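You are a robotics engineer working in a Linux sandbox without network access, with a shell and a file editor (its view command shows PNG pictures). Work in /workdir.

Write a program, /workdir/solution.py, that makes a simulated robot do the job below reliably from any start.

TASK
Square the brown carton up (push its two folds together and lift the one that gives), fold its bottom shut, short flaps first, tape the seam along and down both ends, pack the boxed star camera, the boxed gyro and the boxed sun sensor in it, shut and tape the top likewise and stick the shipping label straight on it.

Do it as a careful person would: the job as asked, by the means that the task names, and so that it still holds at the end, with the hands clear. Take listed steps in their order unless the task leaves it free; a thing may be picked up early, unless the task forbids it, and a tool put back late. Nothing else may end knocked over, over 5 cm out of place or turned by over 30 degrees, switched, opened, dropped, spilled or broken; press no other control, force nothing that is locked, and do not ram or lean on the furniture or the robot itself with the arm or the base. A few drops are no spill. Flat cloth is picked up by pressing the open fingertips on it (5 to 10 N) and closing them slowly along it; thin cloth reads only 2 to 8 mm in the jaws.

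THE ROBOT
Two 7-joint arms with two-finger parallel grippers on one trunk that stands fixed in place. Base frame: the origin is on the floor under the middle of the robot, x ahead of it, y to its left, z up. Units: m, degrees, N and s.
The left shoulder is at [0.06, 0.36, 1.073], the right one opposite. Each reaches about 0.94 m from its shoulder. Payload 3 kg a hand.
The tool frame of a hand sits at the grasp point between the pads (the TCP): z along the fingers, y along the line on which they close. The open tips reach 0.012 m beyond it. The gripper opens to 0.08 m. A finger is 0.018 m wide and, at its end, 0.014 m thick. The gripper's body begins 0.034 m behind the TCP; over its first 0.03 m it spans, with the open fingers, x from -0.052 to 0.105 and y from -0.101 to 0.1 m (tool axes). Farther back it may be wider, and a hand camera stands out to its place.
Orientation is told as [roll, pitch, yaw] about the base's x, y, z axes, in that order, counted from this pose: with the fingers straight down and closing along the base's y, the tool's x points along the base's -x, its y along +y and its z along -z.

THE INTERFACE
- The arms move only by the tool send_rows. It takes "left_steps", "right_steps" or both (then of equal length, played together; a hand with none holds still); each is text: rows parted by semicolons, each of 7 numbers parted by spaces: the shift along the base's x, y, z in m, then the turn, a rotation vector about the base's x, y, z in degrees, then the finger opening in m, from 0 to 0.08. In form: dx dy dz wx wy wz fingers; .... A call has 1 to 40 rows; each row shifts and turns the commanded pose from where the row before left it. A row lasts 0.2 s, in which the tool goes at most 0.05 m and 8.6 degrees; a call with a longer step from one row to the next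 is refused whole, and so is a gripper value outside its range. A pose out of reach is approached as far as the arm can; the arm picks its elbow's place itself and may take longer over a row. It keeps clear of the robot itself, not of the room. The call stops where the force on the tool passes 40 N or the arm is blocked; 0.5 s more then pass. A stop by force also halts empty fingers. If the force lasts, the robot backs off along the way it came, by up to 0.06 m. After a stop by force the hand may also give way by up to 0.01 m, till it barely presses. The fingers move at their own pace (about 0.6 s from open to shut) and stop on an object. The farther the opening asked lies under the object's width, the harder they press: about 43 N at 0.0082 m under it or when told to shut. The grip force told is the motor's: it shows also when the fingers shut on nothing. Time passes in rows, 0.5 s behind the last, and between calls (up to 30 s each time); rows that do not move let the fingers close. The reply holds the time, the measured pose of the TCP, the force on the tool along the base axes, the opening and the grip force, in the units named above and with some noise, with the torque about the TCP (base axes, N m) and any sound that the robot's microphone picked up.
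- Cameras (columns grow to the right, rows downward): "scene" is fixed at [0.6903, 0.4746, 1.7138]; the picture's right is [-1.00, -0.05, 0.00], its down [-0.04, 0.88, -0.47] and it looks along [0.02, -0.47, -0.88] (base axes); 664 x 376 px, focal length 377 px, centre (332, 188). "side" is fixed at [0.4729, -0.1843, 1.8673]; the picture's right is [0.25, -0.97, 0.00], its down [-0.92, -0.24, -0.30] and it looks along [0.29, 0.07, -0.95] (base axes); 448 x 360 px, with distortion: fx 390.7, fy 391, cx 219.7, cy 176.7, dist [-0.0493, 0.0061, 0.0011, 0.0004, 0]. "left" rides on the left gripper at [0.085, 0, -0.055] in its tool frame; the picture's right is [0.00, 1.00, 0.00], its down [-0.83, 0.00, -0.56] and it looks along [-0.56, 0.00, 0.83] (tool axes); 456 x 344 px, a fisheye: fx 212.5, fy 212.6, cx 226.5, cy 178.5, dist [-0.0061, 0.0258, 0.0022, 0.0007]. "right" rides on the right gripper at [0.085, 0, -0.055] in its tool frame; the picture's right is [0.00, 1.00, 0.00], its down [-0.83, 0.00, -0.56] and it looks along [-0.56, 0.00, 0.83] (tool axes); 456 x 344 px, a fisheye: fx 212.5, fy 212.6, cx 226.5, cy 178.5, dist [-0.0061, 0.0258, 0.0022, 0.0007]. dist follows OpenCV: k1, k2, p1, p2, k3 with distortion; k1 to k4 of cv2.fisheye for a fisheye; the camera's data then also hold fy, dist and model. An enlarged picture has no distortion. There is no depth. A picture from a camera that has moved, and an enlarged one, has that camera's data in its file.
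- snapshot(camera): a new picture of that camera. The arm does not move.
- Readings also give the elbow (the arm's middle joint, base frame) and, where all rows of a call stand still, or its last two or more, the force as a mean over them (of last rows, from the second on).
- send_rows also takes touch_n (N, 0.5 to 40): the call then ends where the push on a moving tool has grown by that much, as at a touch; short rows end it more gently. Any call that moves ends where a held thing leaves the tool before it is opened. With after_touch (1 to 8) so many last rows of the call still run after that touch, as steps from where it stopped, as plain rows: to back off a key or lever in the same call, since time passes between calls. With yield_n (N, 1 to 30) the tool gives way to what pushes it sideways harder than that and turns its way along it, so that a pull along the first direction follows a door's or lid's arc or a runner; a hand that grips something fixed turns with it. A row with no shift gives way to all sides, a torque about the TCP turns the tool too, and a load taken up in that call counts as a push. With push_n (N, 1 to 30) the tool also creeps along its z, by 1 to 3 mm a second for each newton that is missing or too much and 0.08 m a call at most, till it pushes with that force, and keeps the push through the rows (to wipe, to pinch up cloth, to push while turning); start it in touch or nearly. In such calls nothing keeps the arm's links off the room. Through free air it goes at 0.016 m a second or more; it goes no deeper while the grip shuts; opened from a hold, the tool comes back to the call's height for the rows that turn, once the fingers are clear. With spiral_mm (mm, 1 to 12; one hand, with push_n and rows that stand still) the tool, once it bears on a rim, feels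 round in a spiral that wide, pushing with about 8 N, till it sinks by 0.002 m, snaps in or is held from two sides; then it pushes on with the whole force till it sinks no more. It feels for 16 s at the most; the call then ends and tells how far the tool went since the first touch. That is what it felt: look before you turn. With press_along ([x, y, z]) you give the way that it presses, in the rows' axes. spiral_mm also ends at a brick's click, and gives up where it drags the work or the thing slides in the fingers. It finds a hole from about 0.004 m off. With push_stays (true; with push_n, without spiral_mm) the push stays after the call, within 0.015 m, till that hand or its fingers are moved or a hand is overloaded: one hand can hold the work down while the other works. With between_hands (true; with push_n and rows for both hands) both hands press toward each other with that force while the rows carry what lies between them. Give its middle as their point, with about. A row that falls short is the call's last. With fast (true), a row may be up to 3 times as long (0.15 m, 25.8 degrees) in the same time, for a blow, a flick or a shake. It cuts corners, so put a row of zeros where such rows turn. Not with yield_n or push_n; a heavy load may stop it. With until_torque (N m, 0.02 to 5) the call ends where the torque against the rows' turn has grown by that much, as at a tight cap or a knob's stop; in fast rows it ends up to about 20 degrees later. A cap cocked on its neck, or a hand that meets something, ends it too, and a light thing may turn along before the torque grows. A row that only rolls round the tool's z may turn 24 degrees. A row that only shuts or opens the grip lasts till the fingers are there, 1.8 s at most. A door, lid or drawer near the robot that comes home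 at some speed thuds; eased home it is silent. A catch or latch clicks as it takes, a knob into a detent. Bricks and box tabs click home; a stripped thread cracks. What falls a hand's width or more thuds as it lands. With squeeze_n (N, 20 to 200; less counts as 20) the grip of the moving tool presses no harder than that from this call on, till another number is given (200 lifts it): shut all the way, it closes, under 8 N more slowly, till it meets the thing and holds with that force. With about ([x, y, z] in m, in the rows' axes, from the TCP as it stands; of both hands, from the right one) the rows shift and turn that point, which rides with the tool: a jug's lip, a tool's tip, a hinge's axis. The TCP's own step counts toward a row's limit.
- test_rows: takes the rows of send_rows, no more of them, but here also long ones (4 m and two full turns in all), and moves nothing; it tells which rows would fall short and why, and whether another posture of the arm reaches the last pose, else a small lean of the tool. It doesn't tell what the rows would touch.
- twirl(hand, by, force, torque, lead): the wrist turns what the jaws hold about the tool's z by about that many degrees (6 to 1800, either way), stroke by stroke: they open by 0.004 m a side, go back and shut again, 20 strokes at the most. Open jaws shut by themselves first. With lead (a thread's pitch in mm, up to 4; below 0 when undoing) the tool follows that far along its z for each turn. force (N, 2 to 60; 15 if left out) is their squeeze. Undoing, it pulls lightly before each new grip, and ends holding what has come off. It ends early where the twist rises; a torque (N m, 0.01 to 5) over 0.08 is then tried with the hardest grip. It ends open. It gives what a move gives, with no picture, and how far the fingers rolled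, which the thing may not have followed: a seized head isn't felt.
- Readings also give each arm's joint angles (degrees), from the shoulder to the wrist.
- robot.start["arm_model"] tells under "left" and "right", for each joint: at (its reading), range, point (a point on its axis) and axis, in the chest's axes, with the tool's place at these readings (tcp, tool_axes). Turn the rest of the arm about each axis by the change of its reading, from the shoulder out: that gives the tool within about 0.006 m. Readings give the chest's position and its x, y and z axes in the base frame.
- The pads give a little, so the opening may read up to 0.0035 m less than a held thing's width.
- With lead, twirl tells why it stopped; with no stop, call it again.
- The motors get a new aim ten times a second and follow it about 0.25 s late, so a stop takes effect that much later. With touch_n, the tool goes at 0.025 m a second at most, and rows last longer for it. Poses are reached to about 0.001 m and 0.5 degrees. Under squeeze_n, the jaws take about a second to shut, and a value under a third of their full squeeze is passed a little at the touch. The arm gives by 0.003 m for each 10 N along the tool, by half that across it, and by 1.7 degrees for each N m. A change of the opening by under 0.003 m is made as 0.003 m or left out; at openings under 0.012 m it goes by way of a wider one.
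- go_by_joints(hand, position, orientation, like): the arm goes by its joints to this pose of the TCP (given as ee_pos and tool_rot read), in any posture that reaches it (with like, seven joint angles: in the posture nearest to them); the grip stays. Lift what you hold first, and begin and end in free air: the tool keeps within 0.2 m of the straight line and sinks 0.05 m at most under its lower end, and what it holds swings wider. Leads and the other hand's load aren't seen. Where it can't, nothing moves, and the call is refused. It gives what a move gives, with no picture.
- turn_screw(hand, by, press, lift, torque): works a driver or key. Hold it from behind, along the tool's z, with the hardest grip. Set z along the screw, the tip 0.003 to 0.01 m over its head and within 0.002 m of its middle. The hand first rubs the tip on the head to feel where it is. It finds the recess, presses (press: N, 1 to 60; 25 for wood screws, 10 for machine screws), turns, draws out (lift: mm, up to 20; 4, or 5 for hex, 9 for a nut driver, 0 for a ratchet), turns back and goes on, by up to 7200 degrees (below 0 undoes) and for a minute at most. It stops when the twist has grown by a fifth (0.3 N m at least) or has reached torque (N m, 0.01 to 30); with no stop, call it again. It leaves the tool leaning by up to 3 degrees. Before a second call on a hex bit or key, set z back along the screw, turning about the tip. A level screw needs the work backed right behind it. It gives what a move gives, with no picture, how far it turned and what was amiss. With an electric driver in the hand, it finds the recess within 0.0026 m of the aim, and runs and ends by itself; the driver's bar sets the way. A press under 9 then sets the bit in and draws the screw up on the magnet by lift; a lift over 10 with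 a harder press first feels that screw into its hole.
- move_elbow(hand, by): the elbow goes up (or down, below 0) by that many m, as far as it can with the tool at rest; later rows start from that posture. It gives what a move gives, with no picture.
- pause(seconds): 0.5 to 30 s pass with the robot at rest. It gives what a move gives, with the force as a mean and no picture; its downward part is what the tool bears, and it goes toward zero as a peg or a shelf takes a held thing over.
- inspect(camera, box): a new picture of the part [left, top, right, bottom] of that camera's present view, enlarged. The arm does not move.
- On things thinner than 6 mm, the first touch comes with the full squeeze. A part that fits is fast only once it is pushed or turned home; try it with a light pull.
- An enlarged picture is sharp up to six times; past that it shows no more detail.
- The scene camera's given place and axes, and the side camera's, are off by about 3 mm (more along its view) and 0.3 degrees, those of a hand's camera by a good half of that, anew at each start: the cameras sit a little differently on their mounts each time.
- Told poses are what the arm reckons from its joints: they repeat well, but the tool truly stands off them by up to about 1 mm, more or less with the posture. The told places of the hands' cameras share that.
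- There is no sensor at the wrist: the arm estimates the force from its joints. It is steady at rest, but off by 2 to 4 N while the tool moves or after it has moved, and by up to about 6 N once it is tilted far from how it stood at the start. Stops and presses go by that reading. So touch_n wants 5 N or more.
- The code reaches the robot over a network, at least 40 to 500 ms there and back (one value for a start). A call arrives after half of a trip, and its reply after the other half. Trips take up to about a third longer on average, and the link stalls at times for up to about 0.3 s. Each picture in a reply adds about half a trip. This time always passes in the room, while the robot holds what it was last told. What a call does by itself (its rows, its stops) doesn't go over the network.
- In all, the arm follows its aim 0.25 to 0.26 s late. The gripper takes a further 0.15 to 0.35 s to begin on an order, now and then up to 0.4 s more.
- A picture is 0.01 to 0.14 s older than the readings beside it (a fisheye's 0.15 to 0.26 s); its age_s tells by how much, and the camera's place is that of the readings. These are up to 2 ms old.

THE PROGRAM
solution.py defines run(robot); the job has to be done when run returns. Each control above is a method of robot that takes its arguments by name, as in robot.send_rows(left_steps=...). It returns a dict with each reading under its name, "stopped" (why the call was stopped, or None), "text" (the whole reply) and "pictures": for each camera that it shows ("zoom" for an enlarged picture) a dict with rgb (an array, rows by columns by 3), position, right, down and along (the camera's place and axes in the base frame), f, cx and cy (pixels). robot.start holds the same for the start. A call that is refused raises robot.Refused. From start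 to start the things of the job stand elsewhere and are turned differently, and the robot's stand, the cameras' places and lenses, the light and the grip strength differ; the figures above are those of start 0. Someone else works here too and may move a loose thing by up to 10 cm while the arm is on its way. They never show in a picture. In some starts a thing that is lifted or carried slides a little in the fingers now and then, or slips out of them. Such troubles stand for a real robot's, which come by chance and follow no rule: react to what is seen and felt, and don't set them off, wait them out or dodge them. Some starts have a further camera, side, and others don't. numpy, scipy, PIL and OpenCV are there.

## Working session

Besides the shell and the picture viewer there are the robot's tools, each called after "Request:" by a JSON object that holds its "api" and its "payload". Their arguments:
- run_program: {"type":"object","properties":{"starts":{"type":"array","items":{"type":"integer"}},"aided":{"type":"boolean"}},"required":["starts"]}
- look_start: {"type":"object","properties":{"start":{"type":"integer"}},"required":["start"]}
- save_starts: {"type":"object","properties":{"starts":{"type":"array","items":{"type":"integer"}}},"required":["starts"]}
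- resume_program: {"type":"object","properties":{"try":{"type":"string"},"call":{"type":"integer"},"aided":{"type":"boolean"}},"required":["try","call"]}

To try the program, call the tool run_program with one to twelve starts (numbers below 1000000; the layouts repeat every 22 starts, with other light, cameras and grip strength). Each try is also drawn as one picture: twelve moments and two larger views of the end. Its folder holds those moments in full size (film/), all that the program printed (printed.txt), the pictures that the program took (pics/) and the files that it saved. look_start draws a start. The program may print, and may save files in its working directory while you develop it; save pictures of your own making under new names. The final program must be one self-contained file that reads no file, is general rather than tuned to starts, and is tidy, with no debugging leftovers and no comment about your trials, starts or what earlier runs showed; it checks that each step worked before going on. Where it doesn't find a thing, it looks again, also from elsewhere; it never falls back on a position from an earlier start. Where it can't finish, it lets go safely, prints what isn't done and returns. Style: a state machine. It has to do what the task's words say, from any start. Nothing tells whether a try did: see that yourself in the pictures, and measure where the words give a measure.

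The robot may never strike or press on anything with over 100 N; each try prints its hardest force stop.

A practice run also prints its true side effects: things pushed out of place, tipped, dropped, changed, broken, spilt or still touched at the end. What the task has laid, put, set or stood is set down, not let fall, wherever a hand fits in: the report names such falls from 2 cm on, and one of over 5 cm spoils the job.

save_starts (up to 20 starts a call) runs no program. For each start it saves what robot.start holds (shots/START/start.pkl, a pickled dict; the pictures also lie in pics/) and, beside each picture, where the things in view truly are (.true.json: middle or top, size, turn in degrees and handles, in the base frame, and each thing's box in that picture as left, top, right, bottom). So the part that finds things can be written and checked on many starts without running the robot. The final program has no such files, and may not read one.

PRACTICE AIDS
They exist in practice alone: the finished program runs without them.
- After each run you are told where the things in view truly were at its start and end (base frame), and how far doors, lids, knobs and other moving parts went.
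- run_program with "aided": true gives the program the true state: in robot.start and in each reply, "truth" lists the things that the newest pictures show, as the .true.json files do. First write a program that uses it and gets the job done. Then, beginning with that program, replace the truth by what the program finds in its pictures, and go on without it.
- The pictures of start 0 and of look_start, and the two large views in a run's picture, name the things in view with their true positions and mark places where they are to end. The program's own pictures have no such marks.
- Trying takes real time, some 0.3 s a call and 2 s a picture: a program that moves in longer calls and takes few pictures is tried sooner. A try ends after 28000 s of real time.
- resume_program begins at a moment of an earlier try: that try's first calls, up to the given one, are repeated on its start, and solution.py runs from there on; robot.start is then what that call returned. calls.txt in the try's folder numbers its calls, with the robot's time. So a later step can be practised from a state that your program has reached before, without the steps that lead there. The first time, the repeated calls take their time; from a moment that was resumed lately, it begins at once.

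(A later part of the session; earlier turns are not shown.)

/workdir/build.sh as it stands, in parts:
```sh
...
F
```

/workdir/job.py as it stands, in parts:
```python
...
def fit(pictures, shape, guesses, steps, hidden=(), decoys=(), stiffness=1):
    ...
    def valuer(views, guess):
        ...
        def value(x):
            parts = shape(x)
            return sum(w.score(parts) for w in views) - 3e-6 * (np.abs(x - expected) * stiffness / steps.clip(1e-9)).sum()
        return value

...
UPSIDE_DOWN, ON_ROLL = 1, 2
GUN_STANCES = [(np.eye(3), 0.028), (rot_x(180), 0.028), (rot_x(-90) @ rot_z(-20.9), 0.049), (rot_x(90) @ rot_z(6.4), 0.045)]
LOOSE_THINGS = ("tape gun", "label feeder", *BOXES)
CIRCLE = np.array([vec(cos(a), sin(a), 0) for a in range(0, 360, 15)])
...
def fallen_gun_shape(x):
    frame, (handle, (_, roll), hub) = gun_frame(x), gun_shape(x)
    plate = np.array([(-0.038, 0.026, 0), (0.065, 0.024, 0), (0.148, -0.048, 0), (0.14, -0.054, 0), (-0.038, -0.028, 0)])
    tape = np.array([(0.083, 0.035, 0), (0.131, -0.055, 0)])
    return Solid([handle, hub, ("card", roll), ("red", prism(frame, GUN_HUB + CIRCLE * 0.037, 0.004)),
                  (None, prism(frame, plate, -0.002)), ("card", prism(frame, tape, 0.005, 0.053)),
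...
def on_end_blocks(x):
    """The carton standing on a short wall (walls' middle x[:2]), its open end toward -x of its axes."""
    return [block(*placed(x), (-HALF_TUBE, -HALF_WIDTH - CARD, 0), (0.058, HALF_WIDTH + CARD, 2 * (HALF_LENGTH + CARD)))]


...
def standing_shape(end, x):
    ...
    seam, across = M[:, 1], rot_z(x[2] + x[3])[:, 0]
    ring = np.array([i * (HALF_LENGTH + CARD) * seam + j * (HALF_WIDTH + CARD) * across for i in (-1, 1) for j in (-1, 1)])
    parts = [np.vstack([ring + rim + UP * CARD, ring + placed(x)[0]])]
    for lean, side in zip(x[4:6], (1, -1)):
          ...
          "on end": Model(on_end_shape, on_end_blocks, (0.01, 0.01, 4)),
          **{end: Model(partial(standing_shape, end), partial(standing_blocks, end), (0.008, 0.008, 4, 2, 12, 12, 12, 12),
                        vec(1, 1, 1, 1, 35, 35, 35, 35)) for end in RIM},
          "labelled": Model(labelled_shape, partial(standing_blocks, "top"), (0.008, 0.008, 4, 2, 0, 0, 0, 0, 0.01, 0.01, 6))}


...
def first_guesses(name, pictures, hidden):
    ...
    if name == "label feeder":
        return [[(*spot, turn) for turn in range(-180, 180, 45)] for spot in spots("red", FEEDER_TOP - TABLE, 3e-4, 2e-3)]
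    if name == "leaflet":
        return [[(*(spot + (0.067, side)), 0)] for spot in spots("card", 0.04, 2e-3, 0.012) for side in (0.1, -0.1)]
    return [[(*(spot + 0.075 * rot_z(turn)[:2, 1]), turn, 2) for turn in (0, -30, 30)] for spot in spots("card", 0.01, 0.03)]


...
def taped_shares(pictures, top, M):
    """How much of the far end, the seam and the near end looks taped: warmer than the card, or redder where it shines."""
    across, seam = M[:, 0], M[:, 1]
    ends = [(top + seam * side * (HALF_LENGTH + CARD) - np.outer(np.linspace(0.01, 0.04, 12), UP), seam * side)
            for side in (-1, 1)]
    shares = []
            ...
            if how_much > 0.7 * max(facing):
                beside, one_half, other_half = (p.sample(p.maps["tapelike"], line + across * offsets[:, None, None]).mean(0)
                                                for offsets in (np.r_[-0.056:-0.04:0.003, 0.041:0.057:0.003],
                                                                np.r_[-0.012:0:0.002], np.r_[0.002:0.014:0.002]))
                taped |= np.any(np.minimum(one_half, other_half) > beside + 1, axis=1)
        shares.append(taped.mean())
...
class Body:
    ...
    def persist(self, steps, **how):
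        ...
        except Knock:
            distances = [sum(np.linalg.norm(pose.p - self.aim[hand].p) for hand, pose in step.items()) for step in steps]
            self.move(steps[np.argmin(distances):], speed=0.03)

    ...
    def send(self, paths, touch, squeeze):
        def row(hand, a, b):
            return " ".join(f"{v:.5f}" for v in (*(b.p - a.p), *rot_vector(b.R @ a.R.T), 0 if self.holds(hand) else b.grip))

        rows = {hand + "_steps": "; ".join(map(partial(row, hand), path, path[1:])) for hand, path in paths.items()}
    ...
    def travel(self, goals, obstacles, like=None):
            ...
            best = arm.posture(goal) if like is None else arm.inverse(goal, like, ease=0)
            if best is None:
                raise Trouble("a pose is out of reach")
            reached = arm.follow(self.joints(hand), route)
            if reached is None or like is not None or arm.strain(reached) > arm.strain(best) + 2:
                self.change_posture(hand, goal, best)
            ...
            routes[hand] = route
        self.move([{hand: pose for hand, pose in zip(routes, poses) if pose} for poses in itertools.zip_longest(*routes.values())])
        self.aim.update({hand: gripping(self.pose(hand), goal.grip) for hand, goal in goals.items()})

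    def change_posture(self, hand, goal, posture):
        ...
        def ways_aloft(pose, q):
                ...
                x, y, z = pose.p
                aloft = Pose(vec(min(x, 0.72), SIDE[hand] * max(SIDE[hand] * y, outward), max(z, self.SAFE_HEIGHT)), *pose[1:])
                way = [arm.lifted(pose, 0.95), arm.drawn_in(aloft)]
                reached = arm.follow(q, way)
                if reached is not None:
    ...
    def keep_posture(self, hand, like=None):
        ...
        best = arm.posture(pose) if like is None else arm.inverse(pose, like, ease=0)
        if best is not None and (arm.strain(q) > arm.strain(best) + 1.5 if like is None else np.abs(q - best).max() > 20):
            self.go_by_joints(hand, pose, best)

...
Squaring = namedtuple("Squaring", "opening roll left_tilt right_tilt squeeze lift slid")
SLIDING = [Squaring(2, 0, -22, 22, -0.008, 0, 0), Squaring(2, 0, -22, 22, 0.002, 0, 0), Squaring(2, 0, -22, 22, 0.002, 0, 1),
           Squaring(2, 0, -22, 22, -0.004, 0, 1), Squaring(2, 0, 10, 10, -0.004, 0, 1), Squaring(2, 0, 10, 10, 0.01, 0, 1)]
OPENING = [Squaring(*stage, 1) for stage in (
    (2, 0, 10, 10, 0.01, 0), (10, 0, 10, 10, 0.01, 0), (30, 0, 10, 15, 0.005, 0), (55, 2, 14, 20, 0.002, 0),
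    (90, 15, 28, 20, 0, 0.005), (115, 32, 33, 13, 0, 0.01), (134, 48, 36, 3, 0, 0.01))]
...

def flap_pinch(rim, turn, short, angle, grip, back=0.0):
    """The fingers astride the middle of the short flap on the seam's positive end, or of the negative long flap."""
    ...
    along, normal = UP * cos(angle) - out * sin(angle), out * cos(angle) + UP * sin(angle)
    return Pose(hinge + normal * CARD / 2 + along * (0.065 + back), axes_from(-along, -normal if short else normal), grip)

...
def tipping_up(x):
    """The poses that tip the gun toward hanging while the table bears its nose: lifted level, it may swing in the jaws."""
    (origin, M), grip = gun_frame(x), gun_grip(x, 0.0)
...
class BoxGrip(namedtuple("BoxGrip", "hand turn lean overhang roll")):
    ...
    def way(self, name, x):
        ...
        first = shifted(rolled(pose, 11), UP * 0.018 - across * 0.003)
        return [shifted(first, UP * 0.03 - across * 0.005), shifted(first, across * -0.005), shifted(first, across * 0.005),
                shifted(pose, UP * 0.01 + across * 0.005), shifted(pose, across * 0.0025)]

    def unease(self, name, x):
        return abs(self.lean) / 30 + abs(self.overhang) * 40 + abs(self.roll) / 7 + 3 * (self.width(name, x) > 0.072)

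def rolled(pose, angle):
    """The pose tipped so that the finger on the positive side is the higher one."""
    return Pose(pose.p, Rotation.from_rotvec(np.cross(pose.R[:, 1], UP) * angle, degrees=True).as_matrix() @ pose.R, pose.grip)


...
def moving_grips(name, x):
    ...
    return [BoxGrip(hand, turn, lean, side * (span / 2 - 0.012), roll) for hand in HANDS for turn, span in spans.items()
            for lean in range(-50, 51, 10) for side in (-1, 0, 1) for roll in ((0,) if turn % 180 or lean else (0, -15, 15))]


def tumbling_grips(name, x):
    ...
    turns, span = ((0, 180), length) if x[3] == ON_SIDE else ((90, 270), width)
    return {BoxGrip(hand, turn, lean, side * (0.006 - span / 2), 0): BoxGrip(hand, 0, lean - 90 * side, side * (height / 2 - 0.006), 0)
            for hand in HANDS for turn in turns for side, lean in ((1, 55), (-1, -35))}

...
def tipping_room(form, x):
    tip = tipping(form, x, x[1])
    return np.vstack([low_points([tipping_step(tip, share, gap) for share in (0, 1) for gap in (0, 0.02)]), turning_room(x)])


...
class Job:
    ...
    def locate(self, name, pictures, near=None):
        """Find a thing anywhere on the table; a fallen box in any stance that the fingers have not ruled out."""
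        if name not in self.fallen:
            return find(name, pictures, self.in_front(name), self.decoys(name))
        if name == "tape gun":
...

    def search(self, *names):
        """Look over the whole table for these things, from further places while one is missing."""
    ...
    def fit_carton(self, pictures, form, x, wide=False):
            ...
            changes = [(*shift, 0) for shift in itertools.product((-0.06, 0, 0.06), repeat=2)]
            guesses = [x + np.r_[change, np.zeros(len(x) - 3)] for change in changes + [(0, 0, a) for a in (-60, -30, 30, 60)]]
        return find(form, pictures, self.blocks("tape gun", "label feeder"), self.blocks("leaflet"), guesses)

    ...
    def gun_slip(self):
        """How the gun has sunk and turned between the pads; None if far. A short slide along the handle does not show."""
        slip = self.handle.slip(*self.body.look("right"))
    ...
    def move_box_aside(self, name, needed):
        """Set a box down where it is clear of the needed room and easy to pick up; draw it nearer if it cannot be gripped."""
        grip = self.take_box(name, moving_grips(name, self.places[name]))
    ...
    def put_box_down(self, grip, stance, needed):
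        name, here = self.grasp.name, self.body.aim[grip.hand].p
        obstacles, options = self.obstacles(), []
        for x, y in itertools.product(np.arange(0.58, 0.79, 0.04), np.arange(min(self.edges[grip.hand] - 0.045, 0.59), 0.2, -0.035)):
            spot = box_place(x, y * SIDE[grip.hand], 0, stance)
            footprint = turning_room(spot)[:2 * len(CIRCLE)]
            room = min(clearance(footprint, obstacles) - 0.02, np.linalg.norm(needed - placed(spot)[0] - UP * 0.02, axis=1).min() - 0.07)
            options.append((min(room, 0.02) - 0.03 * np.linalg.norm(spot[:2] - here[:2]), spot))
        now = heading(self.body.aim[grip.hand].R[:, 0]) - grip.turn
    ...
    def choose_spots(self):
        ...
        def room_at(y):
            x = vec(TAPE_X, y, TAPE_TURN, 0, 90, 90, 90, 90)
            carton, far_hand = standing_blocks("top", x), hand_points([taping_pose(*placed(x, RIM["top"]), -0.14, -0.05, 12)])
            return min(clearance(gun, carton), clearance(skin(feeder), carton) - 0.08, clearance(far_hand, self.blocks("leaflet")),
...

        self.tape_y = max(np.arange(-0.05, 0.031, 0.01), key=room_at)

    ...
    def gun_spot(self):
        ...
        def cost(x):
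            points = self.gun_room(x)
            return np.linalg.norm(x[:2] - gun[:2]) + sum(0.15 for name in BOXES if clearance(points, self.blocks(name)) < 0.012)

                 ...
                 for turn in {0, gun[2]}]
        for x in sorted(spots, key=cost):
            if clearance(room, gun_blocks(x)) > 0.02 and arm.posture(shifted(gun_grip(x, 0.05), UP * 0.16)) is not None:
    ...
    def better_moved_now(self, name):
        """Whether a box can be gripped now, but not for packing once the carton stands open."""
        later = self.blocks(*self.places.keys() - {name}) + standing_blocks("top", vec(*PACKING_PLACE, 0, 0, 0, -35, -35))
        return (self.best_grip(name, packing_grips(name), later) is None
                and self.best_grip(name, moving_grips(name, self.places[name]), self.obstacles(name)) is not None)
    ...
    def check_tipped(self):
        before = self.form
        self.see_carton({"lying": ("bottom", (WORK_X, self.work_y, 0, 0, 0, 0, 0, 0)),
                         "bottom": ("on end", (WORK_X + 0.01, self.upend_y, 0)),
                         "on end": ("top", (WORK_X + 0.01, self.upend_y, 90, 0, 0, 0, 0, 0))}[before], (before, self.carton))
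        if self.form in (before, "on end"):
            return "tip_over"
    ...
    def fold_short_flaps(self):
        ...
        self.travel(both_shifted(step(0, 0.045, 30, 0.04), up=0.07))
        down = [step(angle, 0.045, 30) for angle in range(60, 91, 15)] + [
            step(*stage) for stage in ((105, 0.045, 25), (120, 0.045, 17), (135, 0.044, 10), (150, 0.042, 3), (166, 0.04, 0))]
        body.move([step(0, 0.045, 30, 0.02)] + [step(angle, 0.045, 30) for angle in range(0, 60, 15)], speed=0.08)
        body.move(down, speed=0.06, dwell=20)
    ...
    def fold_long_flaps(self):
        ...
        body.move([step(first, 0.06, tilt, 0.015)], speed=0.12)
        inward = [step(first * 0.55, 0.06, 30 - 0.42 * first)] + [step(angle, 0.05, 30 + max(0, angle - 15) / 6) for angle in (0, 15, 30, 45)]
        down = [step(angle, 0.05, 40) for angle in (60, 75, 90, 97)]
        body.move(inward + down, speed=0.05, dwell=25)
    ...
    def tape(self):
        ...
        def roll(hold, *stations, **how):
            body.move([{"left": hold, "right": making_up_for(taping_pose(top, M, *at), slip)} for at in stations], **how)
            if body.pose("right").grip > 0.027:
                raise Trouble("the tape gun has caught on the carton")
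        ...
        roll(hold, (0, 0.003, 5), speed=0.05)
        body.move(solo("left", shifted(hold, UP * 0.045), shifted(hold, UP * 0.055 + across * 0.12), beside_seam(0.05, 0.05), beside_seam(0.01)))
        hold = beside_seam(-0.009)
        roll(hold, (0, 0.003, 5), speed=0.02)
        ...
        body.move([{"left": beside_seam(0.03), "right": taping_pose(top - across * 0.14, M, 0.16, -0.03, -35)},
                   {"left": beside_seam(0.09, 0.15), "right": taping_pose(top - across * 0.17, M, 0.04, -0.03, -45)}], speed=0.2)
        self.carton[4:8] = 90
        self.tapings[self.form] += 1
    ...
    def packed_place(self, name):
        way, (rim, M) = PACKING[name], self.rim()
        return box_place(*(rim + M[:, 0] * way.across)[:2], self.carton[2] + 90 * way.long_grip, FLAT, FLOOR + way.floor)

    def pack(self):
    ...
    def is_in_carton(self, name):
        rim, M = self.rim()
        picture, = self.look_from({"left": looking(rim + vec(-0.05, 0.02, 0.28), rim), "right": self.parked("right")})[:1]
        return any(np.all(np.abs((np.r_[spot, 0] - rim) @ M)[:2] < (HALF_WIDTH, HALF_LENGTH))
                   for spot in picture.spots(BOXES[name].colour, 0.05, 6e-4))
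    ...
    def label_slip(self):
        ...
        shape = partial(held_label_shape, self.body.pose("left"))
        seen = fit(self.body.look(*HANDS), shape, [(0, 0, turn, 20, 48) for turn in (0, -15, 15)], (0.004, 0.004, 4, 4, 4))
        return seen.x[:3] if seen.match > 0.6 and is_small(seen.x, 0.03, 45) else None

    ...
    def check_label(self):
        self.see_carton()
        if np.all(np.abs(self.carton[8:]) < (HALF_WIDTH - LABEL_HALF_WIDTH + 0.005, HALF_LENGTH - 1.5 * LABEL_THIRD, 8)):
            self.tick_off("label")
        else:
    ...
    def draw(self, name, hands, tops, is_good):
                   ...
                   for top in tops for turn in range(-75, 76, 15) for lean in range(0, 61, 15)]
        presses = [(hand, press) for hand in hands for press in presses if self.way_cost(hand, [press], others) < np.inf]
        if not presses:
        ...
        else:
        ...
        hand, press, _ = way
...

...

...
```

```bash
cd /workdir; sed -n 175,294p src/1_base.py
```

```text
HAND_SKINS = {}


def hand_points(poses):
    """Points on the hand's surface in all these poses."""
    points = []
    for pose in poses:
        grip = round(pose.grip, 2)
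        if grip not in HAND_SKINS:
            HAND_SKINS[grip] = skin(hand_blocks(Pose(np.zeros(3), np.eye(3), grip)))
        points.append(pose.p + HAND_SKINS[grip] @ pose.R.T)
    return np.vstack(points)


def looking(eye, target, grip=OPEN):
    """Pose that puts the hand's camera at eye, aimed at target, with the fingers on the far side."""
    along = unit(target - eye)
    right = unit(np.cross(UP, along))
    R = np.column_stack([right, np.cross(along, right), along]) @ CAMERA_AXES.T
    return Pose(eye - R @ CAMERA_AT, R, grip)


class Arm:
    """Kinematics of one arm, from the model that the robot tells."""

    EASY = vec(0, 15, 0, 110, 0, 65, -20)
    EASY_SPREAD = vec(60, 60, 60, 80, 80, 70, 200)

    def __init__(self, start, hand):
        model = start["arm_model"][hand]
        chest, axes = np.array(start["chest position"]), np.array(start["chest axes"]).T
        self.at, self.range = np.array(model["at"]), np.array(model["range"])
        self.points = chest + np.array(model["point"]) @ axes.T
        self.axes = np.array([unit(axes @ a) for a in model["axis"]])
        self.skew = np.array([np.cross(np.eye(3), a) for a in self.axes])
        self.tcp = chest + axes @ model["tcp"]
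        self.tool = nearest_rotation(axes @ np.array(model["tool_axes"]).T)

    def forward(self, q):
        """Tool position and axes, and each joint's point and axis."""
        t = np.radians(q - self.at)[:, None, None]
        turns = np.eye(3) + np.sin(t) * self.skew + (1 - np.cos(t)) * (self.skew @ self.skew)
        R, shift, points, axes = np.eye(3), np.zeros(3), np.empty((7, 3)), np.empty((7, 3))
        for i in range(7):
            points[i], axes[i] = R @ self.points[i] + shift, R @ self.axes[i]
            R = R @ turns[i]
            shift = points[i] - R @ self.points[i]
        return R @ self.tcp + shift, R @ self.tool, points, axes

    def inverse(self, pose, q, ease=30):
        """Joint angles for the pose, found from q and eased away from the limits; None if out of reach."""
        q = np.array(q, float)
        middle, half = self.range.mean(1), np.ptp(self.range, axis=1) / 2
        for step in range(ease + 25):
            p, R, points, axes = self.forward(q)
            error = np.r_[pose.p - p, 0.3 * cv2.Rodrigues(pose.R @ R.T)[0].ravel()]
            if step >= ease and np.linalg.norm(error) < 5e-4:
                return q
            J = np.vstack([np.cross(axes, p - points).T, 0.3 * axes.T])
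            used = (q - middle) / half
            weighted = np.clip(1 - used ** 12, 0.02, 1)[:, None] * J.T
            inverse = weighted @ np.linalg.inv(J @ weighted + 2e-4 * np.eye(6))
            dq = inverse @ error
            if step < ease:
                pull = -0.3 * used ** 7 - 4 * (q - self.EASY) / self.EASY_SPREAD ** 2
                dq += pull - inverse @ (J @ pull)
            dq *= min(1, 0.4 / (np.abs(dq).max() + 1e-9))
            q = np.clip(q + np.degrees(dq), self.range[:, 0], self.range[:, 1])
        return None

    def strain(self, q):
        """How awkward a posture is: far from the easy one, stretched, or near a limit."""
        room = np.minimum(q - self.range[:, 0], self.range[:, 1] - q)
        return (((q - self.EASY) / self.EASY_SPREAD) ** 2).sum() + ((25 - room).clip(0) ** 2).sum() / 100

    def posture(self, pose):
        """The least awkward joint angles for the pose, or None."""
        found = [self.inverse(pose, np.r_[self.EASY[:6], roll]) for roll in (-150, -45, 60)]
        return min((q for q in found if q is not None), key=self.strain, default=None)

    def follow(self, q, poses):
        """The joint angles after going straight through the poses from q, or None if they cannot be followed."""
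        for pose in densely([Pose(*self.forward(q)[:2], 0), *poses], 0.06, 15)[1:]:
            q = self.inverse(pose, q, ease=3)
            if q is None:
                return None
        return q

    def overreach(self, pose):
        """By how much the pose needs the wrist farther from the shoulder than a slightly bent arm holds it."""
        x, y, z = (pose.p - self.points[1]) @ pose.R
        return np.hypot(np.hypot(x, y) - 0.088, z - 0.207) - 0.705

    def drawn_in(self, pose, allowed=0.0):
        """The pose, shifted level toward the shoulder as far as it takes to bring it within reach."""
        inward = unit((self.points[1] - pose.p) * (1, 1, 0))
        for _ in range(30):
            if self.overreach(pose) <= max(allowed, 0):
                break
            pose = shifted(pose, inward * 0.008)
        return pose

    def lifted(self, pose, height):
        return self.drawn_in(raised(pose, height), self.overreach(pose))

    def link_clearance(self, q, blocks):
        points = self.forward(q)[2]
        return clearance(np.linspace(points[3], points[4], 12), blocks) - 0.075

    def link_blocks(self, q):
        """Rough blocks round the forearm and the wrist."""
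        points = self.forward(q)[2]
        blocks = []
        for a, b in ((points[3], points[4]), (points[4], points[6])):
            R = axes_from(unit(b - a), vec(0.1, 1, 0.01))
            blocks.append(block(a, R, (-0.09, -0.09, -0.06), (0.09, 0.09, np.linalg.norm(b - a) + 0.06)))
        return blocks
```

```bash
cd /workdir; bash mall.sh > m1.txt 2>&1; cat > e3.py <<'E'
from ed import *
sub('2','''            return sum(w.score(parts) for w in views) - 3e-6 * (np.abs(x - expected) * stiffness / steps.clip(1e-9)).sum()
''','''            doubt = 3e-6 * (np.abs(x - expected) * stiffness / steps.clip(1e-9)).sum()
            return sum(w.score(parts) for w in views) - doubt
''')
sub('3','''(rot_x(180), 0.028), (rot_x(-90)''','''(rot_x(180), 0.028),
               (rot_x(-90)''')
sub('3','''    plate = np.array([(-0.038, 0.026, 0), (0.065, 0.024, 0), (0.148, -0.048, 0), (0.14, -0.054, 0), (-0.038, -0.028, 0)])
''','''    plate = np.array([(-0.038, 0.026, 0), (0.065, 0.024, 0), (0.148, -0.048, 0), (0.14, -0.054, 0),
                      (-0.038, -0.028, 0)])
''')
sub('3','''    return [block(*placed(x), (-HALF_TUBE, -HALF_WIDTH - CARD, 0), (0.058, HALF_WIDTH + CARD, 2 * (HALF_LENGTH + CARD)))]
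''','''    side = HALF_WIDTH + CARD
    return [block(*placed(x), (-HALF_TUBE, -side, 0), (0.058, side, 2 * (HALF_LENGTH + CARD)))]
''')
sub('3','''(HALF_WIDTH + CARD) * across for i in (-1, 1) for j in (-1, 1)])''','''(HALF_WIDTH + CARD) * across
                     for i in (-1, 1) for j in (-1, 1)])''')
sub('3','''partial(standing_blocks, end), (0.008, 0.008, 4, 2, 12, 12, 12, 12),
                        vec(1,''','''partial(standing_blocks, end),
                        (0.008, 0.008, 4, 2, 12, 12, 12, 12), vec(1,''')
sub('3','''partial(standing_blocks, "top"), (0.008, 0.008, 4, 2, 0,''','''partial(standing_blocks, "top"),
                            (0.008, 0.008, 4, 2, 0,''')
sub('3','''range(-180, 180, 45)] for spot in spots("red", FEEDER_TOP''','''range(-180, 180, 45)]
                for spot in spots("red", FEEDER_TOP''')
sub('3','''for turn in (0, -30, 30)] for spot in spots("card", 0.01''','''for turn in (0, -30, 30)]
            for spot in spots("card", 0.01''')
sub('3','''"""How much of the far end, the seam and the near end looks taped: warmer than the card, or redder where it shines."""''','''"""How much of the far end, the seam and the near end looks taped: warmer than card, or redder where it shines."""''')
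sub('3','''    across, seam = M[:, 0], M[:, 1]
    ends = [''','''    across, seam = M[:, 0], M[:, 1]
    strips = np.r_[-0.056:-0.04:0.003, 0.041:0.057:0.003], np.r_[-0.012:0:0.002], np.r_[0.002:0.014:0.002]
    ends = [''')
between('3','''                beside, one_half, other_half = (''','''                taped |=''','''                beside, one_half, other_half = (
                    p.sample(p.maps["tapelike"], line + across * strip[:, None, None]).mean(0) for strip in strips)
''')
sub('4','''            distances = [sum(np.linalg.norm(pose.p - self.aim[hand].p) for hand, pose in step.items()) for step in steps]
''','''            distances = [sum(np.linalg.norm(step[hand].p - self.aim[hand].p) for hand in step) for step in steps]
''')
sub('4','''            return " ".join(f"{v:.5f}" for v in (*(b.p - a.p), *rot_vector(b.R @ a.R.T), 0 if self.holds(hand) else b.grip))
''','''            grip = 0 if self.holds(hand) else b.grip
            return " ".join(f"{v:.5f}" for v in (*(b.p - a.p), *rot_vector(b.R @ a.R.T), grip))
''')
sub('4','''if pose} for poses in itertools.zip_longest''','''if pose}
                   for poses in itertools.zip_longest''')
sub('4','''                aloft = Pose(vec(min(x, 0.72), SIDE[hand] * max(SIDE[hand] * y, outward), max(z, self.SAFE_HEIGHT)), *pose[1:])
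                way = [arm.lifted(pose, 0.95), arm.drawn_in(aloft)]
''','''                aloft = vec(min(x, 0.72), SIDE[hand] * max(SIDE[hand] * y, outward), max(z, self.SAFE_HEIGHT))
                way = [arm.lifted(pose, 0.95), arm.drawn_in(pose._replace(p=aloft))]
''')
sub('4','''        if best is not None and (arm.strain(q) > arm.strain(best) + 1.5 if like is None else np.abs(q - best).max() > 20):
''','''        if best is None:
            return
        if arm.strain(q) > arm.strain(best) + 1.5 if like is None else np.abs(q - best).max() > 20:
''')
between('5','SLIDING = [','OPENING = [','''SLIDING = [Squaring(2, 0, -22, 22, -0.008, 0, 0), Squaring(2, 0, -22, 22, 0.002, 0, 0),
           Squaring(2, 0, -22, 22, 0.002, 0, 1), Squaring(2, 0, -22, 22, -0.004, 0, 1),
           Squaring(2, 0, 10, 10, -0.004, 0, 1), Squaring(2, 0, 10, 10, 0.01, 0, 1)]
''')
sub('5','def flap_pinch(rim, turn, short, angle, grip, back=0.0):','def flap_pinch(rim, turn, short, angle, grip):')
sub('5','along * (0.065 + back)','along * 0.065')
sub('5','''"""The poses that tip the gun toward hanging while the table bears its nose: lifted level, it may swing in the jaws."""''','''"""The poses that tip the gun up while the table bears its nose: lifted level, it may swing in the jaws."""''')
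between('5','''        return [shifted(first, UP * 0.03 - across * 0.005)''','''    def unease(''','''        return [shifted(first, UP * 0.03 - across * 0.005), shifted(first, across * -0.005),
                shifted(first, across * 0.005), shifted(pose, UP * 0.01 + across * 0.005),
                shifted(pose, across * 0.0025)]

''')
sub('5','''    return Pose(pose.p, Rotation.from_rotvec(np.cross(pose.R[:, 1], UP) * angle, degrees=True).as_matrix() @ pose.R, pose.grip)
''','''    turn = Rotation.from_rotvec(np.cross(pose.R[:, 1], UP) * angle, degrees=True).as_matrix()
    return pose._replace(R=turn @ pose.R)
''')
sub('5','''for side in (-1, 0, 1) for roll in ((0,)''','''for side in (-1, 0, 1)
            for roll in ((0,)''')
sub('5','''side * (0.006 - span / 2), 0): BoxGrip(''','''side * (0.006 - span / 2), 0):
            BoxGrip(''')
sub('5','''    return np.vstack([low_points([tipping_step(tip, share, gap) for share in (0, 1) for gap in (0, 0.02)]), turning_room(x)])
''','''    steps = [tipping_step(tip, share, gap) for share in (0, 1) for gap in (0, 0.02)]
    return np.vstack([low_points(steps), turning_room(x)])
''')
between('6','''        if name not in self.fallen:
            return find(name''','    def search(','''        hidden, decoys = self.in_front(name), self.decoys(name)
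        if name not in self.fallen:
            return find(name, pictures, hidden, decoys)
        if name == "tape gun":
            return find_fallen_gun(pictures, hidden, self.blocks("leaflet") + self.carton_blocks(), near)
        stances = [stance for stance in (FLAT, ON_SIDE, ON_END) if stance != self.ruled_out.get(name)]
        return find_fallen_box(name, pictures, hidden, decoys, self.obstacles(name), stances, near)

''')
sub('6','''            guesses = [x + np.r_[change, np.zeros(len(x) - 3)] for change in changes + [(0, 0, a) for a in (-60, -30, 30, 60)]]
''','''            changes += [(0, 0, turn) for turn in (-60, -30, 30, 60)]
            guesses = [np.r_[x[:3] + change, x[3:]] for change in changes]
''')
sub('6','''"""How the gun has sunk and turned between the pads; None if far. A short slide along the handle does not show."""''','''"""How the gun has sunk and turned between the pads; None if far. A short slide along it does not show."""''')
sub('6','''"""Set a box down where it is clear of the needed room and easy to pick up; draw it nearer if it cannot be gripped."""''','''"""Set a box down clear of the needed room and easy to pick up; draw it nearer if it cannot be gripped."""''')
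sub('6','''        obstacles, options = self.obstacles(), []
        for x, y in itertools.product(np.arange(0.58, 0.79, 0.04), np.arange(min(self.edges[grip.hand] - 0.045, 0.59), 0.2, -0.035)):
''','''        obstacles, options, outermost = self.obstacles(), [], min(self.edges[grip.hand] - 0.045, 0.59)
        for x, y in itertools.product(np.arange(0.58, 0.79, 0.04), np.arange(outermost, 0.2, -0.035)):
''')
sub('6','''obstacles) - 0.02, np.linalg.norm(needed''','''obstacles) - 0.02,
                       np.linalg.norm(needed''')
between('6','''            carton, far_hand = standing_blocks(''','''        self.tape_y = max(''','''            carton = standing_blocks("top", x)
            far_hand = hand_points([taping_pose(*placed(x, RIM["top"]), -0.14, -0.05, 12)])
            return min(clearance(gun, carton), clearance(skin(feeder), carton) - 0.08,
                       clearance(far_hand, self.blocks("leaflet")), 0.03) - 0.05 * abs(y + 0.03)

''')
between('6','''            return np.linalg.norm(x[:2] - gun[:2]) + sum(''','''        for x in sorted(spots, key=cost)''','''            boxes_there = sum(clearance(points, self.blocks(name)) < 0.012 for name in BOXES)
            return np.linalg.norm(x[:2] - gun[:2]) + 0.15 * boxes_there

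        spots = [vec(x, y, turn, FLAT) for x in np.arange(0.68, 0.81, 0.03)
                 for y in np.arange(0.075 - self.edges["right"], gun[1], 0.02) for turn in {0, gun[2]}]
''')
sub('6','''        later = self.blocks(*self.places.keys() - {name}) + standing_blocks("top", vec(*PACKING_PLACE, 0, 0, 0, -35, -35))
''','''        open_carton = standing_blocks("top", vec(*PACKING_PLACE, 0, 0, 0, -35, -35))
        later = self.blocks(*self.places.keys() - {name}) + open_carton
''')
between('6','''        self.see_carton({"lying": (''','''        if self.form in (before, "on end")''','''        after = {"lying": ("bottom", (WORK_X, self.work_y, 0, 0, 0, 0, 0, 0)),
                 "bottom": ("on end", (WORK_X + 0.01, self.upend_y, 0)),
                 "on end": ("top", (WORK_X + 0.01, self.upend_y, 90, 0, 0, 0, 0, 0))}
        self.see_carton(after[before], (before, self.carton))
''')
between('6','''        down = [step(angle, 0.045, 30) for angle in range(60''','''        body.move([step(0, 0.045, 30, 0.02)]''','''        overbent = (105, 0.045, 25), (120, 0.045, 17), (135, 0.044, 10), (150, 0.042, 3), (166, 0.04, 0)
        down = [step(angle, 0.045, 30) for angle in range(60, 91, 15)] + [step(*stage) for stage in overbent]
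''')
sub('6','''        inward = [step(first * 0.55, 0.06, 30 - 0.42 * first)] + [step(angle''','''        inward = [step(first * 0.55, 0.06, 30 - 0.42 * first)]
        inward += [step(angle''')
sub('6','''            body.move([{"left": hold, "right": making_up_for(taping_pose(top, M, *at), slip)} for at in stations], **how)
''','''            poses = [making_up_for(taping_pose(top, M, *at), slip) for at in stations]
            body.move([{"left": hold, "right": pose} for pose in poses], **how)
''')
sub('6','''across * 0.12), beside_seam(0.05, 0.05)''','''across * 0.12),
                       beside_seam(0.05, 0.05)''')
sub('6','''0.04, -0.03, -45)}], speed=0.2)''','''0.04, -0.03, -45)}],
                  speed=0.2)''')
sub('6','''        return box_place(*(rim + M[:, 0] * way.across)[:2], self.carton[2] + 90 * way.long_grip, FLAT, FLOOR + way.floor)
''','''        middle = rim + M[:, 0] * way.across
        return box_place(*middle[:2], self.carton[2] + 90 * way.long_grip, FLAT, FLOOR + way.floor)
''')
sub('6','''        picture, = self.look_from({"left": looking(rim + vec(-0.05, 0.02, 0.28), rim), "right": self.parked("right")})[:1]
''','''        picture, _ = self.look_from({"left": looking(rim + vec(-0.05, 0.02, 0.28), rim), "right": self.parked("right")})
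''')
sub('6','''        seen = fit(self.body.look(*HANDS), shape, [(0, 0, turn, 20, 48) for turn in (0, -15, 15)], (0.004, 0.004, 4, 4, 4))
''','''        guesses = [(0, 0, turn, 20, 48) for turn in (0, -15, 15)]
        seen = fit(self.body.look(*HANDS), shape, guesses, (0.004, 0.004, 4, 4, 4))
''')
sub('6','''        if np.all(np.abs(self.carton[8:]) < (HALF_WIDTH - LABEL_HALF_WIDTH + 0.005, HALF_LENGTH - 1.5 * LABEL_THIRD, 8)):
''','''        leeway = HALF_WIDTH - LABEL_HALF_WIDTH + 0.005, HALF_LENGTH - 1.5 * LABEL_THIRD, 8
        if np.all(np.abs(self.carton[8:]) < leeway):
''')
sub('6','''for press in presses if self.way_cost(hand, [press], others) < np.inf]''','''for press in presses
                   if self.way_cost(hand, [press], others) < np.inf]''')
between('6','''        shifts = sorted((vec(a, b, 0)''','''                break
        else:
            raise Trouble(f"there is no room to draw''','''        grid = np.arange(-0.36, 0.37, 0.03)
        shifts = sorted((vec(a, b, 0) for a in grid for b in grid), key=np.linalg.norm)[5:]
        for margin, shift in itertools.product((0.03, 0.012), shifts):
            there = np.r_[x[:3] + shift, x[3:]]
            is_free = all(clearance(points + shift * share, others) > room for share in np.linspace(1, 0.1, 10))
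            ways = ((hand, press, shifted(press, shift)) for hand, press in presses)
            if is_free and is_good(there, margin) and (way := self.way_to_touch(name, x, ways)):
''')
sub('6','''< 0.015 - margin and self.gun_fits(there, margin)''','''< 0.015 - margin
                    and self.gun_fits(there, margin)''')
sub('6','''        self.draw("tape gun", ["right"], [gun_top(x), *(gun_top(x) + CIRCLE[::3] * 0.035 if x[3] < ON_ROLL else ())], is_good)
''','''        tops = [gun_top(x), *(gun_top(x) + CIRCLE[::3] * 0.035 if x[3] < ON_ROLL else ())]
        self.draw("tape gun", ["right"], tops, is_good)
''')
sub('6','''"""The hand's way to ease a gun that stands on edge over on its side plate; None if there is no room for that."""''','''"""The hand's way to ease a gun that stands on edge over on its side plate; None if there is no room."""''')
sub('6','''"""A grip on the end of an upturned gun's handle, a place to lay it the other way, and the poses that lead there."""''','''"""A grip on the end of an upturned gun's handle, a place to lay it the other way, and the poses to there."""''')
sub('6','''for lean, grip in grips.items()], others + gun_blocks(x)[1:])''','''for lean, grip in grips.items()],
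                                 others + gun_blocks(x)[1:])''')
sub('6','''clearance(column, others) > 0.06 and self.gun_fits(spot, 0.03)
                        and self.gun_is_handy(spot) and arm.follow(posture, way) is not None):''','''clearance(column, others) > 0.06
                        and self.gun_fits(spot, 0.03) and self.gun_is_handy(spot)
                        and arm.follow(posture, way) is not None):''')
E
python3 e3.py;  bash mall.sh > m2.txt 2>&1; diff <(sed 's/cpu [0-9]*//' m1.txt) <(sed 's/cpu [0-9]*//' m2.txt) && echo same; awk 'length>120 {print NR": "$0}' job.py; python3 mc.py 0 30 | tail -8
```

```text
11a12,24
> 11 last finish y 0.02 -0.02 0.02 t 729  gyro:l0R (0.62 0.38 315) sun :l40 (0.74 0.59 0) tape:r0 (0.80 -0.32 0) tape:r0 (0.80 -0.32 0) gyro:l28 sun :l28 star:r12 tape:r0 (0.75 -0.25 5) {'take_label': 2}
> 12 last finish y 0.02 -0.03 0.02 t 702  gyro:l0 (0.70 0.38 270) tape:r0 (0.80 -0.32 0) tape:r0 (0.80 -0.32 0) gyro:l28 sun :l28 star:r12 tape:r0 (0.73 -0.26 5) {'take_label': 2}
> 13 last finish y 0.02 -0.03 0.02 t 713  gyro:l0R (0.70 0.45 315) sun :l0 (0.58 0.38 225) tape:r0 (0.80 -0.32 0) tape:r0 (0.80 -0.32 0) gyro:l28 sun :l28 star:r12 tape:r0 (0.78 -0.27 12) {'take_label': 2}
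> 14 last finish y -0.05 -0.03 -0.05 t 717  gyro:l-10 (0.58 0.29 180) sun :r-20 (0.58 -0.45 180) tape:r0 (0.80 -0.38 -10) tape:r0 (0.80 -0.38 -10) gyro:l28 sun :r28 star:r12 tape:r0 (0.76 -0.34 -10) {'take_label': 2}
> 15 last finish y 0.02 -0.03 0.02 t 702  gyro:l0 (0.62 0.38 135) sun :l20 (0.70 0.52 180) tape:r0 (0.84 -0.34 -12) gyro:l28 sun :l28 star:r12 tape:r0 (0.84 -0.34 -12) {'take_label': 2}
> 16 last finish y 0.02 -0.01 0.02 t 715  gyro:l0 (0.70 0.48 0) star:r0 (0.70 -0.52 225) tape:r0 (0.80 -0.32 0) tape:r0 (0.80 -0.32 0) gyro:l28 sun :l28 star:r12 tape:r0 (0.75 -0.24 10) {'take_label': 2}
>    joints? make_room right [ -60.   26.   70.  121.  -25.   14. -188.] -> [ -35.   -3.   39.  130.  -21.   29. -159.] 0.038 0.038 low 1.032
> 17 last finish y 0.02 -0.03 0.02 t 730  gyro:r40L (0.58 -0.45 45) sun :l0 (0.74 0.36 270) tape:r0 (0.87 -0.46 -10) gyro:r28 sun :l28 star:r12 tape:r0 (0.87 -0.46 -10) {'take_label': 2}
> 18 last finish y 0.02 -0.03 0.02 t 700  star:r0 (0.70 -0.52 315) tape:r0 (0.80 -0.32 0) tape:r0 (0.80 -0.32 0) gyro:l28 sun :l28 star:r12 tape:r0 (0.74 -0.27 4) {'take_label': 2}
> 19 last finish y 0.02 -0.03 0.02 t 742  gyro:l0 (0.70 0.39 0) sun :l0R (0.58 0.50 90) star:r-30 (0.78 -0.59 0) tape:r0 (0.77 -0.38 -4) tape:r0 (0.77 -0.38 -4) gyro:l28 sun :l28 star:r12 tape:r0 (0.74 -0.36 -4) {'make_room': 8, 'take_label': 2}
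>    joints? pack left [ -66.   35.   77.  113.  -33.   37. -192.] -> [-32.  21.  44.  96. -11.  78. -93.] 0.037 0.036 low 1.033
> 20 last finish y 0.02 0.01 0.02 t 733  gyro:l40 (0.58 0.59 135) tape:r0 (0.80 -0.32 0) tape:r0 (0.80 -0.32 0) gyro:l28 sun :l28 star:r12 tape:r0 (0.77 -0.21 12) {'take_label': 2}
> 21 last finish y 0.02 -0.02 0.02 t 718  sun :l40 (0.78 0.59 135) tape:r0 (0.80 -0.32 0) tape:r0 (0.80 -0.32 0) gyro:l28 sun :l28 star:r12 tape:r0 (0.80 -0.23 20) {'take_label': 2}Traceback (most recent call last):
  File "/workdir/mc.py", line 39, in <module>
    t=time.time(); res,path,x0,steps,j=trial(seed); C[res,x0[3]]+=1
                                       ~~~~~^^^^^^
  File "/workdir/mc.py", line 22, in trial
    if clearance(pts,j.obstacles('tape gun'))<0.002 or x[0]<0.6 or x[1]<0.05-j.edges['right']: x=None
                     ~~~~~~~~~~~^^^^^^^^^^^^
  File "/workdir/job.py", line 1466, in obstacles
    return self.blocks(*(name for name in self.places if name not in but)) + self.carton_blocks()
           ~~~~~~~~~~~^^^^^^^^^^^^^^^^^^^^^^^^^^^^^^^^^^^^^^^^^^^^^^^^^^^^
  File "/workdir/job.py", line 1460, in blocks
    return [b for name in names if name in self.places for b in MODELS[name].blocks(self.places[name])]
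                                                                ~~~~~~~~~~~~~~~~~~~^^^^^^^^^^^^^^^^^^^
  File "/workdir/job.py", line 598, in box_blocks
    return [Block(middle, M @ rot_y(x[5]) @ rot_x(x[6]), half)]
                                    ~^^^
IndexError: index 5 is out of bounds for axis 0 with size 5
```

```bash
cd /workdir; cat mall.sh; sed -n 1,22p mc.py | cut -c1-220
```

```text
./build.sh; (python3 mock.py 0 1 2 3 4 5 6 7 8 9 10 > m1.txt 2>&1 &  python3 mock.py 11 12 13 14 15 16 17 18 19 20 21 > m2.txt 2>&1; wait); cat m1.txt m2.txt | cut -c1-330
"""Monte Carlo of the fallen gun's recovery plan"""
import sys,glob,re,io,contextlib
args=sys.argv[1:]; sys.argv=['x']
exec(open('mock.py').read().split('VERB=len')[0]); VERB=False
import devjob
def states(state):
    out=[]
    for f in sorted(glob.glob('runs/062*/log.txt')+glob.glob('runs/056*/log.txt')+glob.glob('runs/067*/log.txt')):
        seen=set()
        for m in re.finditer(r'STATE %s call (\d+)'%state,open(f).read()):
            p=f[:-7]+f'state_{m[1]}.pkl'; j=pickle.load(open(p,'rb'))[1]
            if j.form not in seen and not j.fallen: out.append(p); seen.add(j.form)
    return out
S=states('tape')
def trial(seed,verbose=False,x=None,path=None):
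    rng=np.random.default_rng(seed); path=path or S[rng.integers(len(S))]; n=int(re.search(r'start(\d+)',path)[1])%22
    real=pickle.load(open(path,'rb'))[1]; r=Mock(n); j=MJob(r); r.job=j; body=j.body; j.__dict__.update(real.__dict__); j.body=body; j.log=[]
    j.gun_home=j.gun_places()[0]
    while x is None:
        x=vec(rng.normal(0.8,0.07),rng.normal(-0.28,0.08),rng.uniform(-180,180),rng.choice(4,p=(.35,.3,.2,.15)))
        pts=skin(gun_blocks(x))
        if clearance(pts,j.obstacles('tape gun'))<0.002 or x[0]<0.6 or x[1]<0.05-j.edges['right']: x=None
```

```bash
cd /workdir; sed -i "s/^    j.gun_home=j.gun_places()\[0\]/    j.places={k:(np.r_[v,0,0] if k in BOXES and len(v)==5 else v) for k,v in j.places.items()}; j.gun_home=j.gun_places()[0]/" mc.py; python3 mc.py 0 40 | tail -6 | cut -c1-250; cp job.py solution.py
```

```text
21 there is no room to draw the tape gun nearer 056_start6/state_89.pkl bottom [0.906, -0.423, -147.925, 1.0] [] 2
[(('ok', 0.0), 12), (('ok', 1.0), 11), (('ok', 2.0), 10), (('ok', 3.0), 6), (('there is no room to draw the tape gun nearer', 1.0), 1)]
```

```bash
cd /workdir; cat > cfg.py <<'E'
RESUME=None
WATCH=('square_up','tip_over','fold_','spread','drag','tape','label','pack','push_gyro','set_down','take','_gun','tumble','draw')
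def hook(job): return False
E
./build.sh; rm -rf src_bak9; cp -r src src_bak9
```

```text
(no output)
```

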